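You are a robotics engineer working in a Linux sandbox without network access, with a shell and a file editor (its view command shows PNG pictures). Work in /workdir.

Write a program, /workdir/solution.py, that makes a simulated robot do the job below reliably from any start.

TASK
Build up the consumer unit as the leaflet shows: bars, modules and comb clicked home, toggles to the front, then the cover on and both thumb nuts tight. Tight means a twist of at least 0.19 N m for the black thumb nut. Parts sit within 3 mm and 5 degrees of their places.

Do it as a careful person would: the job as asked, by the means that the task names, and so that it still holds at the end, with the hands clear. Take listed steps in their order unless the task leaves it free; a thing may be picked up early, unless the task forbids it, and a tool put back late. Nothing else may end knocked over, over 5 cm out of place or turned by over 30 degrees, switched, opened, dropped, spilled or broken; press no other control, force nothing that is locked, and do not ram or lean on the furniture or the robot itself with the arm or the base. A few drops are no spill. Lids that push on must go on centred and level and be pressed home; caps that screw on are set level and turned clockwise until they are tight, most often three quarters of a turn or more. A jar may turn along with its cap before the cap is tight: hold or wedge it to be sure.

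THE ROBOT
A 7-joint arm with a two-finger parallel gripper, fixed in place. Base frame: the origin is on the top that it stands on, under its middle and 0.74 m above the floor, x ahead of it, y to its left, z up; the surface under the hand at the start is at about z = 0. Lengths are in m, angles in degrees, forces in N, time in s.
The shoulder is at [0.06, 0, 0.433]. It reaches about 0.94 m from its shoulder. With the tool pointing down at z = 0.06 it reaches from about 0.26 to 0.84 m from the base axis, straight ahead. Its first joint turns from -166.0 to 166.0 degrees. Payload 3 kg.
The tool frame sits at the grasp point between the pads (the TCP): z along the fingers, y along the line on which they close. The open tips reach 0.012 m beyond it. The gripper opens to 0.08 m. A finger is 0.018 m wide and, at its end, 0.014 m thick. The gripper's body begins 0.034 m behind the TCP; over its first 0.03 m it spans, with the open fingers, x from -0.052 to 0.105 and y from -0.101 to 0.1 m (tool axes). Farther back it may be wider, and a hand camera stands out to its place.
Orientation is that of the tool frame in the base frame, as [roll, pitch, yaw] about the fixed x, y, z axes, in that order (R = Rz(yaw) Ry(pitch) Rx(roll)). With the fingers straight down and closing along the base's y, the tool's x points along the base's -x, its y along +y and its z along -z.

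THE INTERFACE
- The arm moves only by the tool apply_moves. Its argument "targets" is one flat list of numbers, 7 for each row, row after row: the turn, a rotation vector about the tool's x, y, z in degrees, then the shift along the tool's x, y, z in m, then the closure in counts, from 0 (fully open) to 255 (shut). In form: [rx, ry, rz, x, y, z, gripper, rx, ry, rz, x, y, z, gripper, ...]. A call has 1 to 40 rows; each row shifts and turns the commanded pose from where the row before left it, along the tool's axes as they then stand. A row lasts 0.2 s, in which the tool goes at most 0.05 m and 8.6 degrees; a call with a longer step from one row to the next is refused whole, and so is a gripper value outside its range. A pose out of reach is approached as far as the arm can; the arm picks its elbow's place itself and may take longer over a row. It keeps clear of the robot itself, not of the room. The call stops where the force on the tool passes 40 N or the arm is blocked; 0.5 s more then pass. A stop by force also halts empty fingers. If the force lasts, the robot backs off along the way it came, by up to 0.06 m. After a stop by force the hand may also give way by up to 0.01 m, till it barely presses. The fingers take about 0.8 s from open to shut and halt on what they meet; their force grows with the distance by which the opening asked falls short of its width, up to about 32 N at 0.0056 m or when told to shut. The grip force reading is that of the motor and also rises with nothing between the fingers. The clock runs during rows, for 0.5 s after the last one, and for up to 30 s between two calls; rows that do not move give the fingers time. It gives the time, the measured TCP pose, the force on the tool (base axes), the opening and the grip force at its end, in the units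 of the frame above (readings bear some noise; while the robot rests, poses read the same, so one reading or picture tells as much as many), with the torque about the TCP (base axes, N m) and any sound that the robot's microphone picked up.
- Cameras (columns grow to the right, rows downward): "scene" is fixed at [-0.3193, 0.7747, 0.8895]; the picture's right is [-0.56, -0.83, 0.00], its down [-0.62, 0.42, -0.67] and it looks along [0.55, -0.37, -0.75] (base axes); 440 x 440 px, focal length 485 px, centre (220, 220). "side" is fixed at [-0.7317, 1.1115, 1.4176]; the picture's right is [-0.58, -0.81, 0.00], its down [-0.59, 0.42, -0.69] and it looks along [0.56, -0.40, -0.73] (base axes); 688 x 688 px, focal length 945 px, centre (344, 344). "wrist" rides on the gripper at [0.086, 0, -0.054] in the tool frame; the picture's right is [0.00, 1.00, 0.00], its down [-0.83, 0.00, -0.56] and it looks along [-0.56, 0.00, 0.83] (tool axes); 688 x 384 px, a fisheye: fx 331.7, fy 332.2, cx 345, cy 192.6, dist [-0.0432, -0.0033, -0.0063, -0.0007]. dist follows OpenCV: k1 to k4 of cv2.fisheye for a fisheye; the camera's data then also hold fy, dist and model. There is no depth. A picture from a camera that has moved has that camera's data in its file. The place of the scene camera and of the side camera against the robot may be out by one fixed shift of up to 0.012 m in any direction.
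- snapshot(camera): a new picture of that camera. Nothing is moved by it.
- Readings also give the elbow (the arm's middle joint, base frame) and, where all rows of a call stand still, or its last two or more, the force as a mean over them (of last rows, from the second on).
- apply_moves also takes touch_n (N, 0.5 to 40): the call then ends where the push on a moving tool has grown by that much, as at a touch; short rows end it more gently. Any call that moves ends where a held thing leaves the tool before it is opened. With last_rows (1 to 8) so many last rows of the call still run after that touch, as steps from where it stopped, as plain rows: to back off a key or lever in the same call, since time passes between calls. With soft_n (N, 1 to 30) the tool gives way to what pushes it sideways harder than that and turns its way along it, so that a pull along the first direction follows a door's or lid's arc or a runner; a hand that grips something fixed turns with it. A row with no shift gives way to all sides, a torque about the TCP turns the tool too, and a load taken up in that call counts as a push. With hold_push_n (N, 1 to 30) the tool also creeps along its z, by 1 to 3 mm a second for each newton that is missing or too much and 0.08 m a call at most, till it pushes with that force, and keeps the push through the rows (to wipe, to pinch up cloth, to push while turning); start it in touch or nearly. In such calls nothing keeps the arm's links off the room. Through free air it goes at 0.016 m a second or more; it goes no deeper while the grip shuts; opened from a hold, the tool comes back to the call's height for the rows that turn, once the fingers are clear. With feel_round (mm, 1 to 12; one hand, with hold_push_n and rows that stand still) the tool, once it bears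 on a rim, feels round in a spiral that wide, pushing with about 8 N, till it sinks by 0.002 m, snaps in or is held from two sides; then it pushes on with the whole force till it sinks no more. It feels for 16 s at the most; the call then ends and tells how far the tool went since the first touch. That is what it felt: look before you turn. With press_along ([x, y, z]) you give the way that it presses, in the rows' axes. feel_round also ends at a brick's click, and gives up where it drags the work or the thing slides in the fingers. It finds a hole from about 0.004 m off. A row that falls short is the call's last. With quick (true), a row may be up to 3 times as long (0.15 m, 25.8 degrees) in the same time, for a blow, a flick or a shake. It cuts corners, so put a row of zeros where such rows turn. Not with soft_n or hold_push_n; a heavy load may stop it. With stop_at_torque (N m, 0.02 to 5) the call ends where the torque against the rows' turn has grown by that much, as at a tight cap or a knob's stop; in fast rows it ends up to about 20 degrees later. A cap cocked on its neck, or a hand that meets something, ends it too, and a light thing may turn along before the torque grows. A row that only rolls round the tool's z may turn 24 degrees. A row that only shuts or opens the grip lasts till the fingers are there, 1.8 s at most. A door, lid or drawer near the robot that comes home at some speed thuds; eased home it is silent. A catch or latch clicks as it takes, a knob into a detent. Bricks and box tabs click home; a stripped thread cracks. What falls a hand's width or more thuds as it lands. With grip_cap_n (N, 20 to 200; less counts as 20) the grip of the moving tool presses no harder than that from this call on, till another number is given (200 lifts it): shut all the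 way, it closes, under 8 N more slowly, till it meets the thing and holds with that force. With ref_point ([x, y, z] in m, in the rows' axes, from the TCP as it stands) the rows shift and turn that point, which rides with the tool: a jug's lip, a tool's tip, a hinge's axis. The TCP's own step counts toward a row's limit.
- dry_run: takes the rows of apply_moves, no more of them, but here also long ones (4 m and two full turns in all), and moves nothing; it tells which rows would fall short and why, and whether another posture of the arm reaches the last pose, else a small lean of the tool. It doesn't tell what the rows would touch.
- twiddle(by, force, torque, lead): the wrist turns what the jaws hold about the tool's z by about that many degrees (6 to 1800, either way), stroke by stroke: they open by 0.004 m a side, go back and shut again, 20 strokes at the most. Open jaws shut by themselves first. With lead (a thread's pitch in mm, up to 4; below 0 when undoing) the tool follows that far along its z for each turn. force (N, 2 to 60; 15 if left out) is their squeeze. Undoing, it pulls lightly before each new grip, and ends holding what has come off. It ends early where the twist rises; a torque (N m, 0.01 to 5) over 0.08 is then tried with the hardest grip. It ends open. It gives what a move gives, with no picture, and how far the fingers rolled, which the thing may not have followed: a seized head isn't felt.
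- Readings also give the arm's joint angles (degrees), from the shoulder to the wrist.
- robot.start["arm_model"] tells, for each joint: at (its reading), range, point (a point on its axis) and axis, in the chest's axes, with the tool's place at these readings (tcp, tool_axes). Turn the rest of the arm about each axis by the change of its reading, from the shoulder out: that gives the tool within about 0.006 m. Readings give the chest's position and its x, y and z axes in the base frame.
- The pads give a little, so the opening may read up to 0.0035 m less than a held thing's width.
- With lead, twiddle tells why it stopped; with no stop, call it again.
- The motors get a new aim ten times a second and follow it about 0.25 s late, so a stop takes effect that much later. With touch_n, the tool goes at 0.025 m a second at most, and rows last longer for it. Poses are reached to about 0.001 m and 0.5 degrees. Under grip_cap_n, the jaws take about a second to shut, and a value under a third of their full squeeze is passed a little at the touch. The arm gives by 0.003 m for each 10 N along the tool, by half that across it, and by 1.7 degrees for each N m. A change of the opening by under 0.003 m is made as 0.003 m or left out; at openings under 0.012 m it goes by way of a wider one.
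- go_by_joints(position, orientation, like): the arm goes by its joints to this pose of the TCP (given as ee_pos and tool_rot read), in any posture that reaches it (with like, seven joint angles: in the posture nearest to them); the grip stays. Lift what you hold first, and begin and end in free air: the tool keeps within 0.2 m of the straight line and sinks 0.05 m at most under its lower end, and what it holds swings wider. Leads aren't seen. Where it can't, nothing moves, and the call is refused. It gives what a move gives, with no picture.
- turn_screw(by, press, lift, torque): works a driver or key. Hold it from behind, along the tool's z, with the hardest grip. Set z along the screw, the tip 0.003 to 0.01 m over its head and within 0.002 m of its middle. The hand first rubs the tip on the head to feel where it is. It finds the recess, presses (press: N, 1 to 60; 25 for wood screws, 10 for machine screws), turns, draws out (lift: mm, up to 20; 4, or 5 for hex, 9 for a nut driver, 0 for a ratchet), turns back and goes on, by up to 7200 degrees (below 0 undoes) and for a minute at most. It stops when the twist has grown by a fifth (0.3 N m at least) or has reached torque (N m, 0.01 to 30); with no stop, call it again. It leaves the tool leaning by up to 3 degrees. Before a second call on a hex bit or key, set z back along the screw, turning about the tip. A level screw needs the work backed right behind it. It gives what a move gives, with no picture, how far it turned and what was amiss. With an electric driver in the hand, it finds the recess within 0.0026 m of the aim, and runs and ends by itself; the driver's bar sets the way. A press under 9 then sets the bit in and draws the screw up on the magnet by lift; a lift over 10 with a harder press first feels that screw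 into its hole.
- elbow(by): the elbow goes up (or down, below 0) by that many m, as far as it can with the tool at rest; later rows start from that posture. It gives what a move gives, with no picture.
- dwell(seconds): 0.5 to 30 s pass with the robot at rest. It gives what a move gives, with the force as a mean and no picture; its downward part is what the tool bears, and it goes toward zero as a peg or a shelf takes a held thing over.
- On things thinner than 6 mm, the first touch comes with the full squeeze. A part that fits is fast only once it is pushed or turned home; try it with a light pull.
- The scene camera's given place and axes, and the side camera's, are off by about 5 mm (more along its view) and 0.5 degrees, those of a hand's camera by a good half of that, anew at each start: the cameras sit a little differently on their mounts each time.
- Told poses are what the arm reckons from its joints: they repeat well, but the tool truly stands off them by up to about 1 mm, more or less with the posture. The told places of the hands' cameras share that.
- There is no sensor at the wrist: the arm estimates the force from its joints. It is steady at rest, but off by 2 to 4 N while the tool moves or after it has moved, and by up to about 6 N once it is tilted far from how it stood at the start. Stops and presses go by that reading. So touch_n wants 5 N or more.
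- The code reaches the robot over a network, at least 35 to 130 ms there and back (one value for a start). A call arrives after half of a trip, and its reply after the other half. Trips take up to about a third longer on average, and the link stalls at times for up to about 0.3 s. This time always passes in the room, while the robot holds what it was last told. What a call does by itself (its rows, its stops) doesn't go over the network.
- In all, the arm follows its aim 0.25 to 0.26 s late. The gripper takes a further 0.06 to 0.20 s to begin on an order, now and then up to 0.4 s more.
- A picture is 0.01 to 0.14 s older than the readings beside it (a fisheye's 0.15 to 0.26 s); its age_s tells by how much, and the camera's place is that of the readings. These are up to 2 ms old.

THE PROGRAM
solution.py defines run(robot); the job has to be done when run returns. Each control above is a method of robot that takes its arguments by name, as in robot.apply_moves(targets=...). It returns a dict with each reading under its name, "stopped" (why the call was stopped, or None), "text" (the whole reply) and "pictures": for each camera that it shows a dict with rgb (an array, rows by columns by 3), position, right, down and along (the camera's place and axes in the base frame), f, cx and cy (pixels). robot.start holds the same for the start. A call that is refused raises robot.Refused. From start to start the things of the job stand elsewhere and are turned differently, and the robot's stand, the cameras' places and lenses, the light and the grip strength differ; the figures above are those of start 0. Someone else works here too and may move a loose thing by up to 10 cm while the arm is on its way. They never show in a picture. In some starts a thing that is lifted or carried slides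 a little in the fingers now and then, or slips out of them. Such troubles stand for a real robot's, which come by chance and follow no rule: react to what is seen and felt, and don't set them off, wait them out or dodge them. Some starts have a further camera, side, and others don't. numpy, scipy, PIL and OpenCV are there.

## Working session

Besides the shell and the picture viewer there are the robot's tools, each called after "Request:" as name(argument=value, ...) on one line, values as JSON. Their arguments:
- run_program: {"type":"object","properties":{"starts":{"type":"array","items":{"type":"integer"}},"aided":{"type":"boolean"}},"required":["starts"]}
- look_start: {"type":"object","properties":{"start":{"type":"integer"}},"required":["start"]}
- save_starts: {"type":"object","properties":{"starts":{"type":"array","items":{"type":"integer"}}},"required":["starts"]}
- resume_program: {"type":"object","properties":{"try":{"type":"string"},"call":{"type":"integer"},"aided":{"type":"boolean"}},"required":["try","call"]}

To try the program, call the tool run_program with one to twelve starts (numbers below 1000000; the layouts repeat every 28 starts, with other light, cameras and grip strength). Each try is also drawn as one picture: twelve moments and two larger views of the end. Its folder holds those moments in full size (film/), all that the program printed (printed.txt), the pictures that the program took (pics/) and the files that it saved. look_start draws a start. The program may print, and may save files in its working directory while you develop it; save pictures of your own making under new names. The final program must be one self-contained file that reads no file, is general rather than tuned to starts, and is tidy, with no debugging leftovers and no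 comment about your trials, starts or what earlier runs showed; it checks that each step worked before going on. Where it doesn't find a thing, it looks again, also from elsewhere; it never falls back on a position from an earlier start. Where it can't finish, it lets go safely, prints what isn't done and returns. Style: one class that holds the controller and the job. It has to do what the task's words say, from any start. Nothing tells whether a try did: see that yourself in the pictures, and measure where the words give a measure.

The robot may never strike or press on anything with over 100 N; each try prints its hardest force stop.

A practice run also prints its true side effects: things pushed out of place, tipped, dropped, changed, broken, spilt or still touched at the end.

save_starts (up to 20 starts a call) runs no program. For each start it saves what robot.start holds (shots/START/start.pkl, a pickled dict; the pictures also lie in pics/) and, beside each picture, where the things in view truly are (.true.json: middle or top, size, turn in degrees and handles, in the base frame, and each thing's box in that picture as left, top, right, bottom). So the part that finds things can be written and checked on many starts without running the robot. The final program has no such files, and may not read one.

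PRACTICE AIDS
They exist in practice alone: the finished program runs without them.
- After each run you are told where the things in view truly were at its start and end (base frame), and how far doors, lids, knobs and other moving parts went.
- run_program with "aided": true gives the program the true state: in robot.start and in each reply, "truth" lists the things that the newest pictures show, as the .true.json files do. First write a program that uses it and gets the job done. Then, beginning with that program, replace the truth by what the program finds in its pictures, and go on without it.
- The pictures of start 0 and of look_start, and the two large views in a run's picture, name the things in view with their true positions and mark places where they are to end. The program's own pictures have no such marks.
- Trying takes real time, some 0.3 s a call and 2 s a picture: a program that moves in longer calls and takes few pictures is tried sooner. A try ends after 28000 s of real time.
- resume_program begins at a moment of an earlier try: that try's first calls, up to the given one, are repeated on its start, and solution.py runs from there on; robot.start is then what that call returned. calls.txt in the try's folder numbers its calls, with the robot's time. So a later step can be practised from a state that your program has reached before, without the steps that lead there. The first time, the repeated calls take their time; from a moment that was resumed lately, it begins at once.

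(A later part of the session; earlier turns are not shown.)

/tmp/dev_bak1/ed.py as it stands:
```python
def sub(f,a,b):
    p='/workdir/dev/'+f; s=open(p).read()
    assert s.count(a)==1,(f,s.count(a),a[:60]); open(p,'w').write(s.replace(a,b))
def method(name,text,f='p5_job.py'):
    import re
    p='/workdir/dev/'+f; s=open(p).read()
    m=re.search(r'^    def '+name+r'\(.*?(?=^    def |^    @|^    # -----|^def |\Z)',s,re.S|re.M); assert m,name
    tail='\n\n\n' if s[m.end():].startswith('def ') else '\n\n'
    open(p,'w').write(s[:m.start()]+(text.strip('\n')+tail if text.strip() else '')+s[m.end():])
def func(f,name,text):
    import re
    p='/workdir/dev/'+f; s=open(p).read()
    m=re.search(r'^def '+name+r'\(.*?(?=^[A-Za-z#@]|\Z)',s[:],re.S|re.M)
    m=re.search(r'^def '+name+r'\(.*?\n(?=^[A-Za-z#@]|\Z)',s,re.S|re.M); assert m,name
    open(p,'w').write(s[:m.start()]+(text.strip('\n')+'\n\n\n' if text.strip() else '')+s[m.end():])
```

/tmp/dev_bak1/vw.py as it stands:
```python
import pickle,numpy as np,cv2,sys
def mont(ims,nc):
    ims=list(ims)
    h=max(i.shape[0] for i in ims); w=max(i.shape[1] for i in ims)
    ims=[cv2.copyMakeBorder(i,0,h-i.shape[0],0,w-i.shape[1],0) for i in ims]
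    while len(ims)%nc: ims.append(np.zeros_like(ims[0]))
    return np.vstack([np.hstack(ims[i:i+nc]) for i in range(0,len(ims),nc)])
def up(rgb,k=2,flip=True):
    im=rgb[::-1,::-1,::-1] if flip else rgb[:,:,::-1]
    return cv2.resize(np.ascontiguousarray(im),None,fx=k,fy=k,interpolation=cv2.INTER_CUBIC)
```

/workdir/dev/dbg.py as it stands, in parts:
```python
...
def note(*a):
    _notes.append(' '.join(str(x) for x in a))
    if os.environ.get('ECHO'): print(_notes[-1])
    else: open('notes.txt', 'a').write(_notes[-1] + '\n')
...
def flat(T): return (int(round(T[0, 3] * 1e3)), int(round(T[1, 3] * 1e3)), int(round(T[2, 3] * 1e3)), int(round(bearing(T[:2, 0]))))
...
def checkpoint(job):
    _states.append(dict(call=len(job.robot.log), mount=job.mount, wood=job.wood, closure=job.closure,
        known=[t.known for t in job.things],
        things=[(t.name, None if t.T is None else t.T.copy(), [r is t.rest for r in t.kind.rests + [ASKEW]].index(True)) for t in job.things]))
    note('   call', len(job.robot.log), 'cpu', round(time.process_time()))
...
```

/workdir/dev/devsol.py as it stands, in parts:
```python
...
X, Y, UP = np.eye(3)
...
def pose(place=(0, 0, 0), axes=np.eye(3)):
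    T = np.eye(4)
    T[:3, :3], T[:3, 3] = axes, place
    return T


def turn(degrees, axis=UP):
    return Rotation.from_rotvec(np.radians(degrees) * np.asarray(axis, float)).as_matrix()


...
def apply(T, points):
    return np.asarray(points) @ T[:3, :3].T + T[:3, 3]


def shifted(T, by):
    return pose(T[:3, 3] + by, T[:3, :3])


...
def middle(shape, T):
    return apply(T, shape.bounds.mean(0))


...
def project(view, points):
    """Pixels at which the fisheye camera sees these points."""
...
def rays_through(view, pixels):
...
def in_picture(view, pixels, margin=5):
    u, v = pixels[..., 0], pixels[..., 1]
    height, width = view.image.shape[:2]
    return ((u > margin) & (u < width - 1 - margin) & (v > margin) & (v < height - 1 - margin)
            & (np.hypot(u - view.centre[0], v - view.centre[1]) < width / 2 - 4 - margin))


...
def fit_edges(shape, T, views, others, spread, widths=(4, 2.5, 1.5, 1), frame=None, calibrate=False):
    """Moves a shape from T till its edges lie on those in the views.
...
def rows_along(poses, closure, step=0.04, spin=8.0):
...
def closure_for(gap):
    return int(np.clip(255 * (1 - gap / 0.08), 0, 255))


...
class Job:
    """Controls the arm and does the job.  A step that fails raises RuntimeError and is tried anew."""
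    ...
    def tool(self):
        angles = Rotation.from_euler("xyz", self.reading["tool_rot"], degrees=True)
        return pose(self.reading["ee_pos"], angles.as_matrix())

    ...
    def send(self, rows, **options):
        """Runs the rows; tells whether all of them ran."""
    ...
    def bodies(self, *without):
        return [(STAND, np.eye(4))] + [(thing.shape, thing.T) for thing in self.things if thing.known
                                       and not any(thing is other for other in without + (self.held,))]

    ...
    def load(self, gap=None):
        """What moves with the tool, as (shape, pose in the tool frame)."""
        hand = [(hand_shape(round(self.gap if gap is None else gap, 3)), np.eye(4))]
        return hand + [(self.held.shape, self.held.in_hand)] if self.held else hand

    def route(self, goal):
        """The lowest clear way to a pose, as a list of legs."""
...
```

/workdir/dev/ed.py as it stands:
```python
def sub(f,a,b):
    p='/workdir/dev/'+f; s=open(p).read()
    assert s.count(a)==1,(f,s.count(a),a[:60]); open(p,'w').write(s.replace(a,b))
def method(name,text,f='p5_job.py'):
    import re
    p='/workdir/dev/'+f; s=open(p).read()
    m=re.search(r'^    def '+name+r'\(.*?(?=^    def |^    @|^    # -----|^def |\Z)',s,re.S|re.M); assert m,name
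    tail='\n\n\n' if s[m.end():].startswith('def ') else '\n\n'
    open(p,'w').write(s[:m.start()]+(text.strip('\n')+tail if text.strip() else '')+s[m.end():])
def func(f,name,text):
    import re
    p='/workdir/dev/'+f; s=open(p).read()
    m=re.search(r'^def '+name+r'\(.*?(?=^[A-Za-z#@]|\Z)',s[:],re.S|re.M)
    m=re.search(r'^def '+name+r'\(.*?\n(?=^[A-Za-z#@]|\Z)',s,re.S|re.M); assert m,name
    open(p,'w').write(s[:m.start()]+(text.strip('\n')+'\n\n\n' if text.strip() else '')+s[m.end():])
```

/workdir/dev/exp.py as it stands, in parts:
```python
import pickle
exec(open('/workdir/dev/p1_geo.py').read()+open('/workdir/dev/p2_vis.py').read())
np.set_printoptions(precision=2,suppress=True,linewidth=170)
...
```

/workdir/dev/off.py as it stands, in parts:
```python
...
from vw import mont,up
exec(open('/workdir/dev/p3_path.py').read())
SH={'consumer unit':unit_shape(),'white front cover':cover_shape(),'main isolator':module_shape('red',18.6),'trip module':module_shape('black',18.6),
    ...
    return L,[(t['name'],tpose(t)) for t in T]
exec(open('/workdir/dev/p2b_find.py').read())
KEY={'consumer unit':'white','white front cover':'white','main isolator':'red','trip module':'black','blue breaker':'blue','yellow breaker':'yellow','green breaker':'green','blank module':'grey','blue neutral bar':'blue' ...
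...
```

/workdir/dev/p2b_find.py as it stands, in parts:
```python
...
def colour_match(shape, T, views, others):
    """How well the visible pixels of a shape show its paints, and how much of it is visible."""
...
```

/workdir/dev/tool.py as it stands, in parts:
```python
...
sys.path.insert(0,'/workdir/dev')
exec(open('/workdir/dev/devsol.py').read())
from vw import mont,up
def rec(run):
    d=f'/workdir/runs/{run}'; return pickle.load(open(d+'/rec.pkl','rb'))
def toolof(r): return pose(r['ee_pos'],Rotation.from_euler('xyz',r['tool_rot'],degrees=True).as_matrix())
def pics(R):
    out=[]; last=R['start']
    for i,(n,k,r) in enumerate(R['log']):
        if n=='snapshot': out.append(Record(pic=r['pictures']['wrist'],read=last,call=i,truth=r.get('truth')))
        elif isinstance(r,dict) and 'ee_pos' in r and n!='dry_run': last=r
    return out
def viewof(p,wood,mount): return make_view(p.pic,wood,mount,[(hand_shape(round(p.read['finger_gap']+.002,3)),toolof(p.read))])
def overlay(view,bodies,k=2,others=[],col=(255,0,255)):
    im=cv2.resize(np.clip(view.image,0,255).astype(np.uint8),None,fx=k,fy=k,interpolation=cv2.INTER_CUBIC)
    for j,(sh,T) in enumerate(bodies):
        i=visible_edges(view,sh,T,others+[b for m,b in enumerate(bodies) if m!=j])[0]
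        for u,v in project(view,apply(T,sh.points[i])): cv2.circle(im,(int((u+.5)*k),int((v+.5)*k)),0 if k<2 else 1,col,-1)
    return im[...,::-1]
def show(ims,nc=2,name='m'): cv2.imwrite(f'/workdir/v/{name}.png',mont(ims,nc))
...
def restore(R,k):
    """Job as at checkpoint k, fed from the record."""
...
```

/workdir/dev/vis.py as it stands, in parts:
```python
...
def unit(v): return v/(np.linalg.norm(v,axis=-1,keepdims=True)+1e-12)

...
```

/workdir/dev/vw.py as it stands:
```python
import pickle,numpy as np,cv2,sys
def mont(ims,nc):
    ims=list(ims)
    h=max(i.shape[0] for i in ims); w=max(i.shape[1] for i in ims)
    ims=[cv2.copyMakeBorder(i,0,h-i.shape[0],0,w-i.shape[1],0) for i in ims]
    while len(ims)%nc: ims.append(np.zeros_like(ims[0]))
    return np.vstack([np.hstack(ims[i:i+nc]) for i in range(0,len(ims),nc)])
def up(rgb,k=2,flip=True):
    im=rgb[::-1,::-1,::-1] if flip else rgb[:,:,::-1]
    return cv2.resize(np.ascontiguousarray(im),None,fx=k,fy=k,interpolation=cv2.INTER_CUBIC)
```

```bash
cd /workdir && for s in 29 34 38 39; do echo "## $s"; grep -v "\[pic\|   call" runs/027_start$s/notes.txt | grep -B4 -A3 SETBACK | cut -c1-190; done; echo; grep -B4 -A3 "stopped:" runs/027_start47/notes.txt | grep -v "\[pic" | cut -c1-200 | head -40
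```

```text
## 29
   lowered [ 0.1   0.39  2.42  0.61 -0.14 -0.  ] [-1.7, -0.7, 2.1] None
   heard snap
   lowered [ 0.49  0.42  0.82  0.8  -0.04 -0.  ] [-9.2, -3.2, 24.2] snap
   seated [ 1.91 -0.8   2.19 -1.38 -2.03  0.2 ] 0.57
SETBACK the neutral bar does not sit in its place
== ('neutral bar', (-60, 60, 30.5)) 1 151.5 [-13.0, 31.0, 7.0, 136.0, -17.4, 14.3, -40.0]
  search neutral bar [(0.25, (541, -28, 33, -129), 2, 0), (0.21, (539, 146, 101, -12), 109, 3), (0.2, (536, 157, 93, -175), 119, 3)]
  plan neutral bar -0.23 [ 0.48 -3.25  0.05 54.61 -0.83  2.27] 0.03 seat [ 0.  0. 20.] [ 0.  0. 20.]
--
== ('earth bar', (60, 60, 30.5)) 0 212.9 [6.3, 31.0, -7.4, 135.6, 11.5, 16.3, -61.1]
  plan earth bar -0.31 [ 0.33 19.17  0.02 26.06  0.   -0.  ] 0.03 seat [ 0.  0. 20.] [ 0.  0. 20.]
  search earth bar [(0.34, (372, 108, 0, -135), 0, 0), (0.16, (331, 67, 0, 45), 0, 0), (0.08, (386, 94, 0, -163), 0, 0)]
  plan earth bar -1.31 [ 0.33 19.09  0.02 25.96  0.    0.  ] 0.03 seat [ 0.  0. 20.] [ 0.  0. 20.]
SETBACK the earth bar is no longer in the hand
== ('earth bar', (60, 60, 30.5)) 1 226.5 [25.2, 19.2, -1.1, 159.8, 20.3, 1.3, -40.8]
  search earth bar [(0.48, (387, 101, 7, -150), 90, 2), (0.4, (387, 101, 6, 30), 91, 3), (0.39, (387, 101, 6, -150), 92, 3)]
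  plan earth bar 11.34 [ 0.31 13.61  0.01 16.01 -0.    0.  ] 0.042 (326, 171, 7, -85) [ 0.  0. 20.] [ 0.  0. 20.]
--
  plan earth bar 8.44 [ 0.33 32.23  0.08 62.66 -4.44  2.3 ] 0.03 (326, 171, 45, 53) [ 0.  0. 20.] [ 0.  0. 20.]
  search earth bar [(0.34, (338, 186, 45, 0), 90, 1), (0.33, (338, 186, 45, -29), 90, 1), (0.18, (332, 203, 45, -137), 90, 1)]
  plan earth bar 7.45 [ 0.33 32.22  0.08 62.37 -4.43  2.32] 0.03 (326, 171, 45, 53) [ 0.  0. 20.] [ 0.  0. 20.]
   heard thud
SETBACK the earth bar is no longer in the hand
== ('earth bar', (60, 60, 30.5)) 2 361.4 [43.8, 1.2, -12.7, 163.4, -14.5, 15.4, -84.6]
  search earth bar [(0.2, (312, 283, 0, 122), 0, 0), (0.13, (323, 266, 0, -58), 0, 0), (0.12, (557, 311, 87, 114), 136, 3)]
  plan earth bar -0.29 [ 0.38 48.26  0.02 73.99 -0.   -0.  ] 0.03 seat [ 0.  0. 20.] [ 0.  0. 20.]
  search earth bar [(0.28, (312, 283, 0, -58), 0, 0), (0.25, (312, 283, 0, -58), 0, 0), (0.09, (299, 271, 7, -48), 90, 2)]
  plan earth bar -1.29 [ 0.38 48.28  0.02 73.55 -0.   -0.  ] 0.03 seat [ 0.  0. 20.] [ 0.  0. 20.]
   heard thud
SETBACK the earth bar is no longer in the hand
== ('earth bar', (60, 60, 30.5)) 3 411.5 [28.6, 21.4, 0.1, 148.7, 0.9, 10.0, -72.0]
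  search earth bar [(0.23, (411, 246, 0, -74), 0, 0), (0.2, (411, 246, 0, -74), 0, 0), (0.09, (396, 240, 7, -62), 90, 2)]
  plan earth bar 5.21 [ 0.42 30.94  0.02 74.86  0.    0.  ] 0.03 (369, 240, 0, -130) [ 0.  0. 20.] [ 0.  0. 20.]
--
   in hand [ 0.3   0.   -0.04 -0.07 -0.09 -0.17] 0.69 
  plan comb -0.06 [  0.33  33.03   0.04 -73.31   0.    -0.  ] 0.046 seat [ 0.  0. 20.] [ 0.  0. 20.]
  search comb [(0.48, (333, 177, 0, -130), 0, 0), (0.45, (333, 177, 0, 50), 0, 0), (0.25, (367, 217, 0, -130), 0, 0)]
  plan comb -1.07 [  0.33  32.97   0.04 -72.99  -0.    -0.  ] 0.046 seat [ 0.  0. 20.] [ 0.  0. 20.]
SETBACK the comb is no longer in the hand
== ('comb', (20, -54, 30.5)) 1 905.1 [32.7, 19.2, 0.8, 164.9, 2.3, -4.0, 71.2]
  search comb [(0.51, (334, 178, 0, -129), 0, 0), (0.4, (334, 177, 0, 51), 0, 0), (0.4, (334, 178, -1, -129), 0, 3)]
  plan comb -0.07 [  0.33  32.98   0.04 -71.9    0.    -0.  ] 0.046 seat [ 0.  0. 20.] [ 0.  0. 20.]
  search comb [(0.48, (334, 177, 0, -129), 0, 0), (0.41, (334, 177, 0, 51), 0, 0), (0.37, (334, 177, 0, 51), 0, 3)]
  plan comb -1.07 [  0.33  32.89   0.04 -71.87  -0.    -0.  ] 0.046 seat [ 0.  0. 20.] [ 0.  0. 20.]
   heard thud
SETBACK the comb is no longer in the hand
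== ('comb', (20, -54, 30.5)) 2 965.8 [60.4, -8.4, -57.2, 163.3, -17.9, 22.6, 60.3]
  search comb [(0.48, (415, 84, 0, -131), 0, 0), (0.46, (415, 84, 0, -131), 0, 3), (0.46, (415, 85, 0, -131), 1, 3)]
  plan comb -0.11 [  0.37  13.34   0.04 -54.15   0.    -0.  ] 0.046 seat [ 0.  0. 20.] [ 0.  0. 20.]
## 34
== ('green breaker', (80, 0, 25)) 0 415.7 [51.0, 15.3, -6.3, 158.6, 14.9, 6.0, -58.0]
  plan green breaker 0.01 [ 0.78 61.81  0.06 31.77  0.   -0.  ] 0.06 seat [ 0.  0. 20.] [ 0.  0. 20.]
  search green breaker [(0.7, (426, 684, 0, -87), 0, 0), (0.41, (426, 684, 0, 93), 0, 0), (0.41, (426, 684, 0, 93), 0, 0)]
  plan green breaker -0.98 [ 0.78 61.84  0.06 31.07  0.   -0.  ] 0.06 seat [ 0.  0. 20.] [ 0.  0. 20.]
SETBACK the green breaker is no longer in the hand
== ('green breaker', (80, 0, 25)) 1 432.3 [66.4, 63.7, -7.7, 60.1, 8.3, 56.5, -34.4]
  search green breaker [(0.61, (397, 673, 9, 105), 90, 1), (0.57, (397, 672, 9, 101), 91, 3), (0.56, (397, 672, 9, 109), 91, 3)]
  plan green breaker 9.15 [  0.78  64.85   0.02 131.86  -7.45  -6.67] 0.076 (131, 519, 9, 66) [ 0.  0. 20.] [ 0.  0. 20.]
## 38
== ('blue breaker', (0, 0, 25)) 0 275.0 [9.8, 19.4, 3.2, 149.7, -5.9, 10.7, -25.8]
  plan blue breaker -0.26 [ 0.74 35.98  0.06  5.95 -0.   -0.  ] 0.06 seat [ 0.  0. 20.] [ 0.  0. 20.]
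  search blue breaker [(0.68, (663, 436, 0, -139), 0, 0), (0.36, (663, 436, 0, 41), 0, 0), (0.25, (674, 424, 0, 42), 0, 0)]
  plan blue breaker -1.26 [ 0.74 35.89  0.06  5.28 -0.   -0.  ] 0.06 seat [ 0.  0. 20.] [ 0.  0. 20.]
SETBACK the blue breaker is no longer in the hand
== ('blue breaker', (0, 0, 25)) 1 288.8 [32.5, 54.2, 4.8, 74.4, -5.4, 51.7, -2.6]
  search blue breaker [(0.58, (667, 431, 0, -136), 0, 0), (0.48, (668, 431, -1, -136), 0, 3), (0.43, (668, 431, -1, -136), 0, 3)]
  plan blue breaker -0.27 [ 0.74 35.38  0.06  8.68 -0.   -0.  ] 0.06 seat [ 0.  0. 20.] [ 0.  0. 20.]
--
  plan thumb nut -0.35 [ 0.33 38.66  0.01 50.98  0.   -0.  ] 0.041 seat [ 0.  0. 20.] [ 0.  0. 20.]
  search thumb nut [(0.61, (319, 207, 0, -78), 0, 0)]
  plan thumb nut -1.34 [ 0.33 38.68  0.01 51.32  0.    0.  ] 0.041 seat [ 0.  0. 20.] [ 0.  0. 20.]
   heard thud
SETBACK the thumb nut is no longer in the hand
== ('thumb nut', (150, 0, 74.8)) 1 964.4 [18.9, 17.6, 4.3, 152.6, -7.5, 10.0, -44.4]
  search thumb nut [(0.65, (363, 211, 0, 39), 0, 0), (0.56, (363, 212, 16, 143), 180, 2), (0.53, (363, 212, 19, 147), 175, 3)]
  plan thumb nut -0.09 [  0.37  34.85   0.01 -64.85  -0.    -0.  ] 0.041 seat [ 0.  0. 20.] [ 0.  0. 20.]
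## 39
== ('yellow breaker', (60, 0, 25)) 0 397.1 [-15.2, 17.2, 1.9, 156.2, -1.4, 6.6, -56.9]
  plan yellow breaker -0.28 [ 0.71 30.34  0.06 11.12  0.   -0.  ] 0.06 seat [ 0.  0. 20.] [ 0.  0. 20.]
  search yellow breaker [(0.6, (675, 361, 0, -138), 0, 0), (0.29, (675, 361, 0, 42), 0, 0), (0.2, (661, 374, 0, 46), 0, 0)]
  plan yellow breaker -1.28 [ 0.71 30.38  0.06 11.19  0.   -0.  ] 0.06 seat [ 0.  0. 20.] [ 0.  0. 20.]
SETBACK the yellow breaker is no longer in the hand
== ('yellow breaker', (60, 0, 25)) 1 412.8 [28.9, 52.8, 1.9, 84.5, -2.2, 42.4, -10.1]
  search yellow breaker [(0.44, (675, 360, 0, -138), 0, 0), (0.41, (675, 360, 0, -138), 0, 3), (0.36, (675, 360, 0, -138), 0, 3)]
  plan yellow breaker -0.28 [ 0.71 30.36  0.06 11.47  0.   -0.  ] 0.06 seat [ 0.  0. 20.] [ 0.  0. 20.]

   in hand [-0.2  -0.26 -0.06  0.04 -0.08  0.04] 0.81 
   error [-0.52  0.35 -0.12  0.    0.36  0.13] 0.62 unit [ 0.06 -0.15 -0.22 -0.14 -0.08  0.02]
   lowered [-1.15  0.09  5.48  0.    0.36  0.13] [0.6, 2.5, 2.5] None
   heard snap
   stopped: stopped in row 13: the force on the tool passed its limit at 40 N (the readings are from after the stop); the  [0.8, 1.1, -3.9]
   lowered [-0.85  0.1  -0.22  0.    0.36  0.03] [0.8, 1.1, -3.9] snap
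   seated [-0.74  0.19 -0.02  0.04  0.38  0.11] 0.84
--
   in hand [ 0.12 -0.15  0.02  0.07  0.07 -0.  ] 0.69 
   error [-0.01 -0.41  0.24  0.    0.35 -0.1 ] 0.42 unit [-0.17  0.22  0.11  0.4  -0.02  0.07]
   lowered [ 0.25 -0.42 13.24  0.    0.35 -0.1 ] [0.7, -0.1, 1.2] None
   stopped: stopped in row 6: it sank and bears again, or is held from two sides; the commanded pose is now the measured o [2.3, 1.0, 2.0]
   felt [-0.65 -1.46  6.45 -0.3   0.46  0.  ] stopped in row 6: it sank and bears again, or is held from two sides; the commanded pose is now the measured one [2.3, 1.0, 2.0]
   rolled 141.50601439650484 [  -1.95    0.69    5.67   -0.42    3.83 -141.36] None [-2.4, 4.0, 6.8]
   twiddle None 900.0 [-0.41 -0.44 12.64] [-90.81   0.1    0.3 ] 0.0398 [71.8, 35.6, -9.1, 129.5, 19.6, 16.4, 76.5]
--
   in hand [ 0.05  0.14  0.08 -0.07 -0.1   0.01] 0.62 
   error [ 0.23 -0.17 -0.35  0.17 -0.21 -0.23] 0.25 unit [-0.79 -0.36  0.51 -0.08  0.11  0.07]
   lowered [ 0.51 -0.46 13.95  0.17 -0.21 -0.23] [0.5, 1.2, 1.7] None
   stopped: stopped in row 6: it sank and bears again, or is held from two sides; the commanded pose is now the measured o [-0.6, 1.7, 0.4]
   felt [ 0.09 -1.48  6.85 -0.05 -0.28 -0.13] stopped in row 6: it sank and bears again, or is held from two sides; the commanded pose is now the measured one [-0.6, 1.7, 0.4]
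   rolled 173.0902895886993 [  -3.14    1.43    6.53   -3.78    3.71 -172.74] None [2.2, 3.8, 8.2]
   twiddle None 900.0 [ 1.04  5.09 12.79] [-66.76  -0.11   0.5 ] 0.04 [10.1, 33.0, 31.9, 149.6, 97.0, -16.9, -21.8]
--
   twiddle the twist at the wrist rose to the torque asked for 11.0 [-0.46  0.19 16.69] [77.51 -0.39  0.09] 0.0392 [6.4, 32.6, 35.2, 152.4, 90.4, -18.5, -159.4]
   seated [-1.   -0.21 -1.02  0.45  1.18 -0.02] 0.66
straightening [-11.4, 32.2, 51.0, 136.5, 128.8, -32.7, -204.9] [-11.5, 32.2, 51.1, 136.5, 128.7, -32.7, -204.8] (371, 169, 170, -74)
   stopped: ['row 3 (row 3: joint 6, 7 at its end (1 is at the shoulder); short by 0.022 m and 0.0 degrees)'] [0.4, 0.0, 0.6]
straightened [-10.0, 31.5, 49.3, 134.4, 132.5, -33.1, -208.9] None
straightening [-10.0, 31.5, 49.3, 134.4, 132.5, -33.1, -208.9] [-10.0, 31.5, 49.3, 134.4, 132.5, -33.1, -208.9] (378, 173, 176, -74)
   stopped: ['row 3 (row 3: joint 6, 7 at its end (1 is at the shoulder); short by 0.029 m and 0.0 degrees)'] [1.0, 0.5, 1.4]
straightened [26.3, -13.0, 2.1, 141.1, 0.6, 52.0, -77.8] None
```

```bash
cd /workdir && cat >> dev/dbg.py <<'E'
MODE = ''
if 'survey' in MODE:
    def _fit(self, step):
        checkpoint(self); raise RuntimeError('survey only')
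    Job.fit = _fit
if 'chaos' in MODE:
    _take = Job.take
    def _chaos_take(self, thing, goal):
        plan = _take(self, thing, goal)
        if not hasattr(self, 'rng'): self.rng = np.random.default_rng(int(self.wood.sum() * 1000) + SEED)
        rng = self.rng
        if rng.random() < (0.75 if not hasattr(thing, 'dropped') else 0.1):
            thing.dropped = True
            way = []
            if rng.random() < 0.6:
                end = self.unit.T @ shifted(plan.seat, 0.08 * UP) if plan.seat is not None else shifted(plan.stage, 0.03 * UP)
                way = sum(self.route(end @ inv(thing.in_hand)), [])
                way = way[:int(len(way) * rng.random())]
            T = (way[-1] if way else self.tool) @ pose(axes=turn(rng.uniform(-20, 20) * (thing.name != 'cover'), Y) @ turn(rng.uniform(-8, 8), X))
            way.append(T)
            rows = rows_along([self.tool] + way, 255)
            c = closure_for(self.gap + 0.008)
            rows += [[0, 0, 0, *rng.uniform(-0.01, 0.01, 2), 0, c]] * 4 + [[0] * 6 + [c]] * 3 + [[0] * 6 + [255]]
            note('CHAOS', thing.name, flat(T))
            self.closure = 255
            self.send(rows)
        return plan
    Job.take = _chaos_take
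E
cat > dev/build.py <<'E'
import sys,re
D='/workdir/dev/'
parts=[open(D+f).read().strip('\n') for f in ('p1_geo.py','p2_vis.py','p2b_find.py','p3_path.py','p4_kinds.py','p5_job.py')]
src='\n\n\n'.join(parts)+'\n'
dev=src+open(D+'dbg.py').read()
open(D+'devsol.py','w').write(dev)
seed=([a for a in sys.argv if a.isdigit()]+['0'])[0]
dev=dev.replace("MODE = ''",f"MODE = '{' '.join(sys.argv[1:])}'; SEED = {seed}")
if 'final' in sys.argv: dev=''.join(l for l in src.splitlines(True) if '#DBG' not in l)
open('/workdir/solution.py','w').write(dev)
compile(dev,'s','exec'); print(len(dev.splitlines()),'lines')
E
python3 dev/build.py survey
cat > dev/mem.sh <<'E'
while true; do echo "$(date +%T) $(free -m | awk '/Mem/{print $3,$7}') $(ps -eo rss,comm --sort=-rss | awk 'NR>1&&NR<8{printf "%d ",$1/1000}')" >> /tmp/mem.log; sleep 20; done
E
nohup setsid bash dev/mem.sh >/dev/null 2>&1 &
```

```text
1649 lines
```

Request:
run_program(starts=[29,41,28], aided=true)

```text
start 29: the program ran to its end; ended at 120 s after 51 calls; force stops 0; side effects: none; picture: runs/028_start29/film.png
truly, at the start (base frame, m): consumer unit middle [0.458, -0.035, 0.045], turned -130.0 degrees; white front cover middle [0.198, -0.304, 0.031], turned -42.0 degrees; main isolator middle [0.687, 0.079, 0.037], turned -134.0 degrees; trip module middle [0.682, 0.192, 0.037], turned -131.0 degrees; blue breaker middle [0.563, 0.186, 0.037], turned -137.0 degrees; blue breaker middle [0.471, 0.299, 0.037], turned -102.0 degrees; yellow breaker middle [0.598, 0.208, 0.037], turned -136.0 degrees; green breaker middle [0.586, 0.329, 0.037], turned -139.0 degrees; yellow breaker middle [0.652, 0.389, 0.037], turned -102.0 degrees; green breaker middle [0.701, 0.247, 0.037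], turned -131.0 degrees; blank module middle [0.852, 0.148, 0.033], turned -130.0 degrees; blue neutral bar middle [0.405, 0.191, 0.013], turned -131.0 degrees; green earth bar middle [0.372, 0.108, 0.013], turned -135.0 degrees; orange busbar comb middle [0.28, 0.012, 0.02], turned -149.0 degrees; black thumb nut middle [0.208, -0.116, 0.008], turned -150.0 degrees; black thumb nut middle [0.261, -0.173, 0.008], turned -135.0 degrees
truly, at the end (base frame, m): consumer unit middle [0.458, -0.035, 0.045], turned -130.0 degrees; white front cover middle [0.198, -0.304, 0.031], turned -42.0 degrees; main isolator middle [0.687, 0.079, 0.037], turned -134.0 degrees; trip module middle [0.682, 0.192, 0.037], turned -131.0 degrees; blue breaker middle [0.563, 0.186, 0.037], turned -137.0 degrees; blue breaker middle [0.471, 0.299, 0.037], turned -102.0 degrees; yellow breaker middle [0.598, 0.208, 0.037], turned -136.0 degrees; green breaker middle [0.586, 0.329, 0.037], turned -139.0 degrees; yellow breaker middle [0.652, 0.389, 0.037], turned -102.0 degrees; green breaker middle [0.701, 0.247, 0.037], turned -131.0 degrees; blank module middle [0.852, 0.148, 0.033], turned -130.0 degrees; blue neutral bar middle [0.405, 0.191, 0.013], turned -131.0 degrees; green earth bar middle [0.372, 0.108, 0.013], turned -135.0 degrees; orange busbar comb middle [0.28, 0.012, 0.02], turned -149.0 degrees; black thumb nut middle [0.208, -0.116, 0.008], turned -150.0 degrees; black thumb nut middle [0.261, -0.173, 0.008], turned -135.0 degrees
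Stopped: survey only. Not fitted: neutral bar, earth bar, main isolator, trip module, blue breaker, blue breaker, yellow breaker, green breaker, yellow breaker, green breaker, blank module, comb, cover, thumb nut, thumb nut.
time 120.4 calls 51 cpu 36 MB 473

start 41: the program ran to its end; ended at 113 s after 52 calls; force stops 0; side effects: none; picture: runs/028_start41/film.png
truly, at the start (base frame, m): consumer unit middle [0.339, 0.304, 0.045], turned -87.0 degrees; white front cover middle [0.359, -0.083, 0.031], turned 13.0 degrees; main isolator middle [0.376, 0.531, 0.037], turned -92.0 degrees; trip module middle [0.4, 0.599, 0.037], turned -92.0 degrees; blue breaker middle [0.215, 0.535, 0.037], turned -93.0 degrees; blue breaker middle [0.237, 0.671, 0.037], turned -94.0 degrees; yellow breaker middle [0.109, 0.529, 0.037], turned -114.0 degrees; green breaker middle [0.211, 0.607, 0.037], turned -94.0 degrees; yellow breaker middle [0.202, 0.734, 0.037], turned -119.0 degrees; green breaker middle [0.384, 0.666, 0.037], turned -97.0 degrees; blank module middle [0.366, 0.715, 0.033], turned -78.0 degrees; blue neutral bar middle [0.178, 0.424, 0.013], turned -52.0 degrees; green earth bar middle [0.145, 0.289, 0.013], turned -98.0 degrees; orange busbar comb middle [0.195, 0.162, 0.02], turned -91.0 degrees; black thumb nut middle [0.284, 0.078, 0.008], turned -97.0 degrees; black thumb nut middle [0.351, 0.08, 0.008], turned -54.0 degrees
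truly, at the end (base frame, m): consumer unit middle [0.339, 0.304, 0.045], turned -87.0 degrees; white front cover middle [0.359, -0.083, 0.031], turned 13.0 degrees; main isolator middle [0.376, 0.531, 0.037], turned -92.0 degrees; trip module middle [0.4, 0.599, 0.037], turned -92.0 degrees; blue breaker middle [0.215, 0.535, 0.037], turned -93.0 degrees; blue breaker middle [0.237, 0.671, 0.037], turned -94.0 degrees; yellow breaker middle [0.109, 0.529, 0.037], turned -114.0 degrees; green breaker middle [0.211, 0.607, 0.037], turned -94.0 degrees; yellow breaker middle [0.202, 0.734, 0.037], turned -119.0 degrees; green breaker middle [0.384, 0.666, 0.037], turned -97.0 degrees; blank module middle [0.366, 0.715, 0.033], turned -78.0 degrees; blue neutral bar middle [0.178, 0.424, 0.013], turned -52.0 degrees; green earth bar middle [0.145, 0.289, 0.013], turned -98.0 degrees; orange busbar comb middle [0.195, 0.162, 0.02], turned -91.0 degrees; black thumb nut middle [0.284, 0.078, 0.008], turned -97.0 degrees; black thumb nut middle [0.351, 0.08, 0.008], turned -54.0 degrees
Stopped: survey only. Not fitted: neutral bar, earth bar, main isolator, trip module, blue breaker, blue breaker, yellow breaker, green breaker, yellow breaker, green breaker, blank module, comb, cover, thumb nut, thumb nut.
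time 112.6 calls 52 cpu 33 MB 480

start 28: the program ran to its end; ended at 113 s after 55 calls; force stops 0; side effects: none; picture: runs/028_start28/film.png
truly, at the start (base frame, m): consumer unit middle [0.334, 0.3, 0.045], turned -94.0 degrees; white front cover middle [0.375, -0.052, 0.031], turned 1.0 degrees; main isolator middle [0.362, 0.546, 0.037], turned -98.0 degrees; trip module middle [0.412, 0.609, 0.037], turned -92.0 degrees; blue breaker middle [0.216, 0.532, 0.037], turned -91.0 degrees; blue breaker middle [0.141, 0.636, 0.037], turned -105.0 degrees; yellow breaker middle [0.248, 0.583, 0.037], turned -84.0 degrees; green breaker middle [0.243, 0.671, 0.037], turned -110.0 degrees; yellow breaker middle [0.167, 0.733, 0.037], turned -77.0 degrees; green breaker middle [0.424, 0.662, 0.037], turned -92.0 degrees; blank module middle [0.347, 0.751, 0.033], turned -59.0 degrees; blue neutral bar middle [0.181, 0.438, 0.013], turned -76.0 degrees; green earth bar middle [0.159, 0.312, 0.013], turned -105.0 degrees; orange busbar comb middle [0.17, 0.162, 0.02], turned -95.0 degrees; black thumb nut middle [0.296, 0.074, 0.008], turned -91.0 degrees; black thumb nut middle [0.441, 0.078, 0.008], turned -78.0 degrees
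truly, at the end (base frame, m): consumer unit middle [0.334, 0.3, 0.045], turned -94.0 degrees; white front cover middle [0.375, -0.052, 0.031], turned 1.0 degrees; main isolator middle [0.362, 0.546, 0.037], turned -98.0 degrees; trip module middle [0.412, 0.609, 0.037], turned -92.0 degrees; blue breaker middle [0.216, 0.532, 0.037], turned -91.0 degrees; blue breaker middle [0.141, 0.636, 0.037], turned -105.0 degrees; yellow breaker middle [0.248, 0.583, 0.037], turned -84.0 degrees; green breaker middle [0.243, 0.671, 0.037], turned -110.0 degrees; yellow breaker middle [0.167, 0.733, 0.037], turned -77.0 degrees; green breaker middle [0.424, 0.662, 0.037], turned -92.0 degrees; blank module middle [0.347, 0.751, 0.033], turned -59.0 degrees; blue neutral bar middle [0.181, 0.438, 0.013], turned -76.0 degrees; green earth bar middle [0.159, 0.312, 0.013], turned -105.0 degrees; orange busbar comb middle [0.17, 0.162, 0.02], turned -95.0 degrees; black thumb nut middle [0.296, 0.074, 0.008], turned -91.0 degrees; black thumb nut middle [0.441, 0.078, 0.008], turned -78.0 degrees
Stopped: survey only. Not fitted: neutral bar, earth bar, main isolator, trip module, blue breaker, blue breaker, yellow breaker, green breaker, yellow breaker, green breaker, blank module, comb, cover, thumb nut, thumb nut.
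time 112.9 calls 55 cpu 36 MB 479
```

```bash
cd /workdir && tail -3 /tmp/mem.log; ls runs/028_start41/pics | head -12; ls -la runs/028_start41/rec.pkl; cat > /tmp/e.py <<'E'
exec(open('/workdir/dev/ed.py').read())
sub('tool.py',"; return pickle.load(open(d+'/rec.pkl','rb'))","""; R=pickle.load(open(d+'/rec.pkl','rb'))
    fs=sorted(glob.glob(d+'/pics/*_wrist.png'),key=lambda f:int(f.split('/')[-1].split('_')[0])); snaps=[r for n,_,r in R['log'] if n=='snapshot']
    for f,r in zip(fs[len(fs)-len(snaps):],snaps): r['pictures']['wrist']['rgb']=cv2.imread(f)[...,::-1].copy()
    return R""")
E
python3 /tmp/e.py; cat > /tmp/l.py <<'E'
exec(open('/workdir/dev/tool.py').read())
R=rec('028_start41'); job=restore(R,0)
L=job.things[2]
ims=[overlay(v,[(L.shape,L.T)],1) for v in job.overview]
show([ims[i] for i in (0,1,2,3,9,10)],2)
E
python3 /tmp/l.py
```

```text
000_scene.json
000_scene.png
000_side.json
000_side.png
000_wrist.json
000_wrist.png
002_wrist.json
002_wrist.png
005_wrist.json
005_wrist.png
007_wrist.json
007_wrist.png
-rw-r--r-- 1 agent agent 2992230 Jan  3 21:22 runs/028_start41/rec.pkltail: cannot open '/tmp/mem.log' for reading: No such file or directory
```

View /workdir/v/m.png

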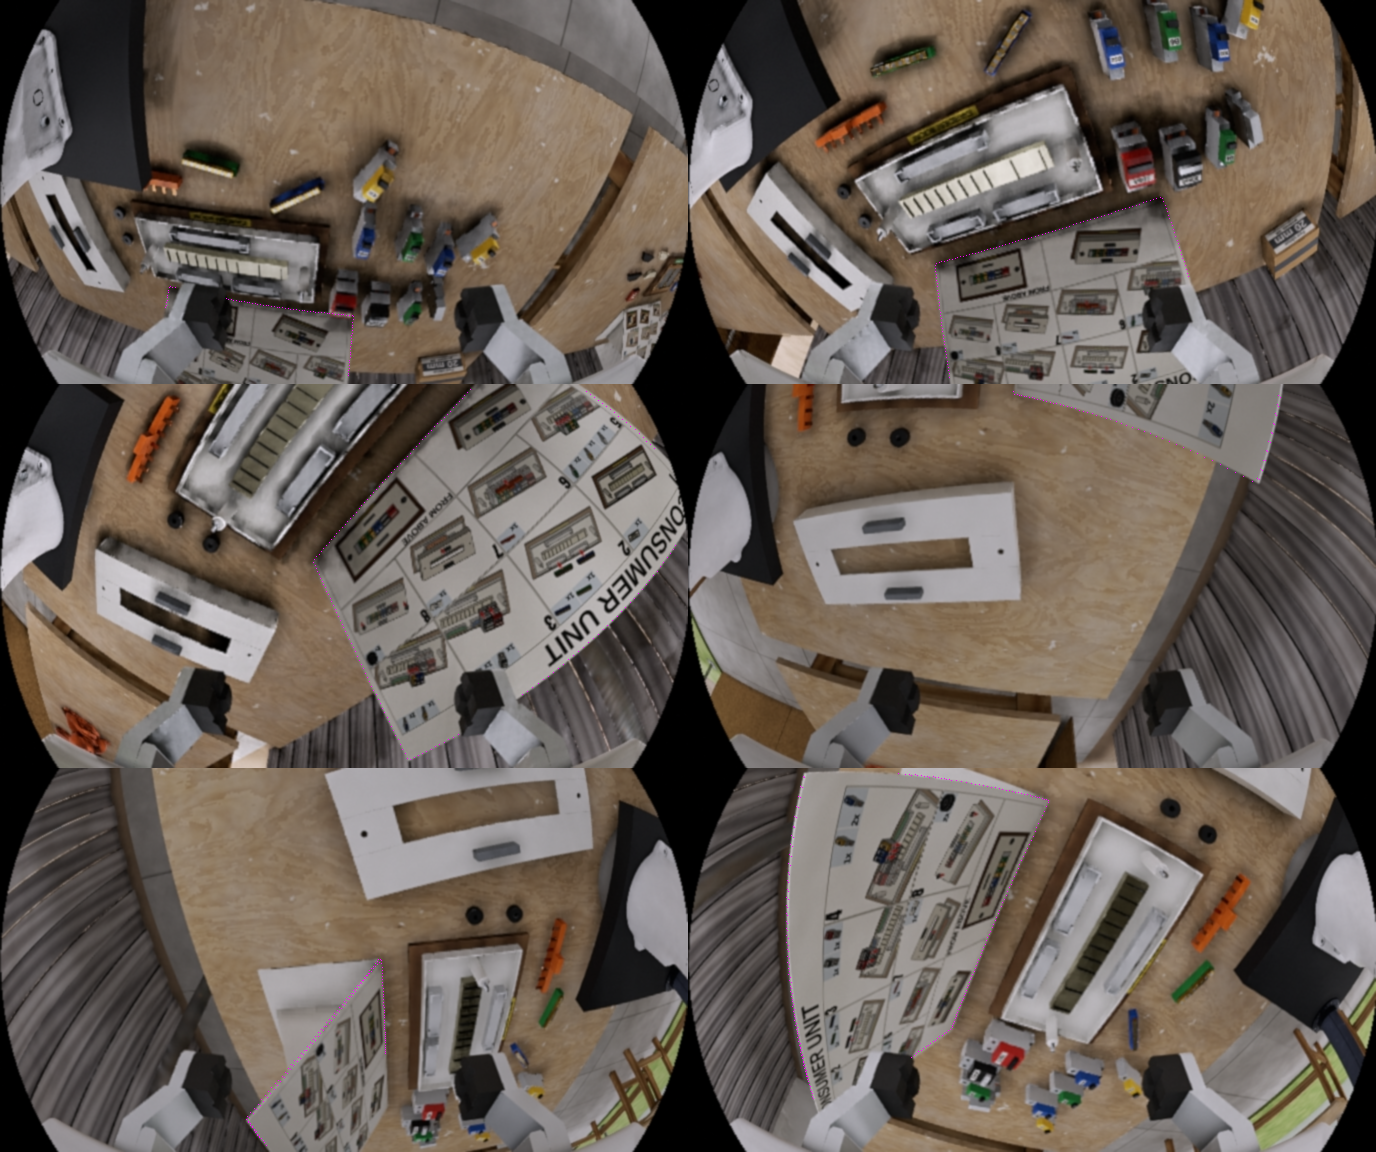

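```bash
cd /workdir && cat > /tmp/l.py <<'E'
exec(open('/workdir/dev/tool.py').read())
R=rec('028_start41'); job=restore(R,0)
L=job.things[2]; v=job.overview[9]
for px in ((259,201),(381,190),(275,240)):
    r=rays_through(v,np.array([px],float))[0]; p=v.T[:3,3]-r*v.T[2,3]/r[2]
    print(apply(inv(L.T@pose(axes=turn(30,X))),p)*1e3)
R=rec('028_start29'); job=restore(R,0)
P=pics(R); V=[viewof(p,job.wood,job.mount) for p in P]
print(job.wood)
ims=[]
for t in job.things:
    if 'bar' in t.name or t.name in('blue breaker','green breaker'):
        c=middle(t.shape,t.T)
        o=sorted([i for i,v in enumerate(V) if in_picture(v,project(v,c),50) and colour_match(t.shape,t.T,[v],job.bodies(t))[1]>.8],key=lambda i:norm(V[i].T[:3,3]-c))[:3]
        for i in o:
            u,w=project(V[i],c).astype(int); print(t.name,i,colour_match(t.shape,t.T,[V[i]],job.bodies(t)),fit_edges(t.shape,t.T,[V[i]],job.bodies(t),(1,1,0,0,0,1))[1])
            ims.append(up(np.clip(V[i].image[w-50:w+50,u-50:u+50],0,255).astype(np.uint8),2,False))
show(ims,6)
E
python3 /tmp/l.py; grep search runs/028_start29/notes.txt | cut -c1-160
```

```text
[209.3  190.96  -1.5 ]
[209.78   0.01  -1.5 ]
[126.05 184.42  -1.5 ]
[124. 102.  75.]
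blue breaker 12 (np.float64(0.8285250792563661), np.float64(1.0)) 0.6875084518407171
blue breaker 15 (np.float64(0.8364661919136863), np.float64(0.9960505529225908)) 0.6692178564192761
blue breaker 16 (np.float64(0.8373641921067818), np.float64(0.9212355212355212)) 0.6823010954180652
blue breaker 15 (np.float64(0.7545984082117934), np.float64(1.0)) 0.6177970812309937
blue breaker 2 (np.float64(0.6113005310491486), np.float64(1.0)) 0.5883257719104645
blue breaker 10 (np.float64(0.7106450936229364), np.float64(1.0)) 0.6742249997321308
green breaker 10 (np.float64(0.6765122730385489), np.float64(1.0)) 0.5385329766981031
green breaker 2 (np.float64(0.6855882561764163), np.float64(1.0)) 0.5111754495817227
green breaker 16 (np.float64(0.583522081973564), np.float64(0.8280402788536019)) 0.5764637283236578
green breaker 2 (np.float64(0.565925435206034), np.float64(1.0)) 0.39755299918118003
green breaker 1 (np.float64(0.5289739194795371), np.float64(0.9992836676217765)) 0.4389653277469649
neutral bar 15 (np.float64(0.5459681993460153), np.float64(1.0)) 0.5826308885980579
neutral bar 16 (np.float64(0.4722853661201831), np.float64(0.8375084631008801)) 0.4840076336810426
neutral bar 10 (np.float64(0.456687900478588), np.float64(1.0)) 0.47727066502903226
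earth bar 15 (np.float64(0.43899499869287073), np.float64(0.9780068728522336)) 0.48878444424505796
earth bar 14 (np.float64(0.4582273115945888), np.float64(0.9993150684931507)) 0.6377699557774479
earth bar 16 (np.float64(0.39751593492990506), np.float64(1.0)) 0.5508222194538265
  search unit [(0.46, (460, -33, 0, -131), 0, 0), (0.46, (460, -33, 0, -131), 0, 0), (0.4, (460, -33, 0, 50), 0, 0)]
  search cover [(0.58, (201, -306, 0, 138), 0, 0), (0.27, (253, -354, 0, 138), 0, 0)]
  search leaflet [(0.57, (656, -107, 2, -128), 30, 0), (0.41, (632, -139, 2, -128), 30, 0), (0.37, (711, -35, 2, -128), 30, 0)]
  search cover [(0.81, (198, -303, 0, -42), 0, 0), (0.8, (198, -303, 0, 138), 0, 0)]
  search leaflet [(0.63, (660, -104, 2, -127), 30, 0), (0.63, (660, -104, 2, -127), 30, 0), (0.49, (629, -146, 2, -127), 30, 0)]
  search main isolator [(0.51, (687, 80, 0, -133), 0, 0), (0.5, (687, 80, 0, -133), 0, 0), (0.3, (688, 80, 0, 46), 0, 0)]
  search blue breaker [(0.6, (564, 186, 0, -137), 0, 0), (0.55, (472, 300, 0, -102), 0, 0), (0.36, (564, 186, 0, 42), 0, 0)]
  search blue breaker [(0.55, (472, 300, 0, -102), 0, 0), (0.34, (473, 299, 0, 78), 0, 0), (0.24, (456, 302, 0, 82), 0, 0)]
  search yellow breaker [(0.47, (599, 208, 0, -136), 0, 0), (0.37, (653, 390, 0, -102), 0, 0), (0.25, (654, 390, 0, 79), 0, 0)]
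  search yellow breaker [(0.37, (653, 390, 0, -102), 0, 0), (0.25, (654, 390, 0, 79), 0, 0), (0.18, (635, 393, 0, 84), 0, 0)]
  search green breaker [(0.51, (586, 329, 0, -138), 0, 0), (0.42, (702, 248, 0, -131), 0, 0), (0.32, (586, 329, 0, 42), 0, 0)]
  search green breaker [(0.42, (702, 248, 0, -131), 0, 0), (0.36, (702, 248, 0, -133), 0, 0), (0.25, (702, 248, 0, 49), 0, 0)]
  search trip module [(0.62, (683, 193, 0, -131), 0, 0), (0.49, (683, 192, 0, 50), 0, 0), (0.19, (864, 152, 0, 71), 0, 0)]
  search blank module [(0.57, (854, 149, 0, -130), 0, 0), (0.53, (854, 148, 0, 50), 0, 0)]
  search neutral bar [(0.39, (405, 191, 0, 49), 0, 0), (0.38, (405, 191, 0, -131), 0, 0)]
  search earth bar [(0.38, (372, 108, 0, -135), 0, 0), (0.37, (372, 108, 0, -135), 0, 0)]
  search comb [(0.54, (277, 19, 0, -149), 0, 0), (0.52, (277, 19, 0, -149), 0, 0), (0.44, (276, 19, 0, 31), 0, 0)]
  search thumb nut [(0.49, (262, -173, 0, -114), 0, 0), (0.49, (210, -116, 0, -74), 0, 0)]
  search thumb nut [(0.5, (209, -116, 0, 95), 0, 0), (0.49, (210, -116, 0, -74), 0, 0)]
```

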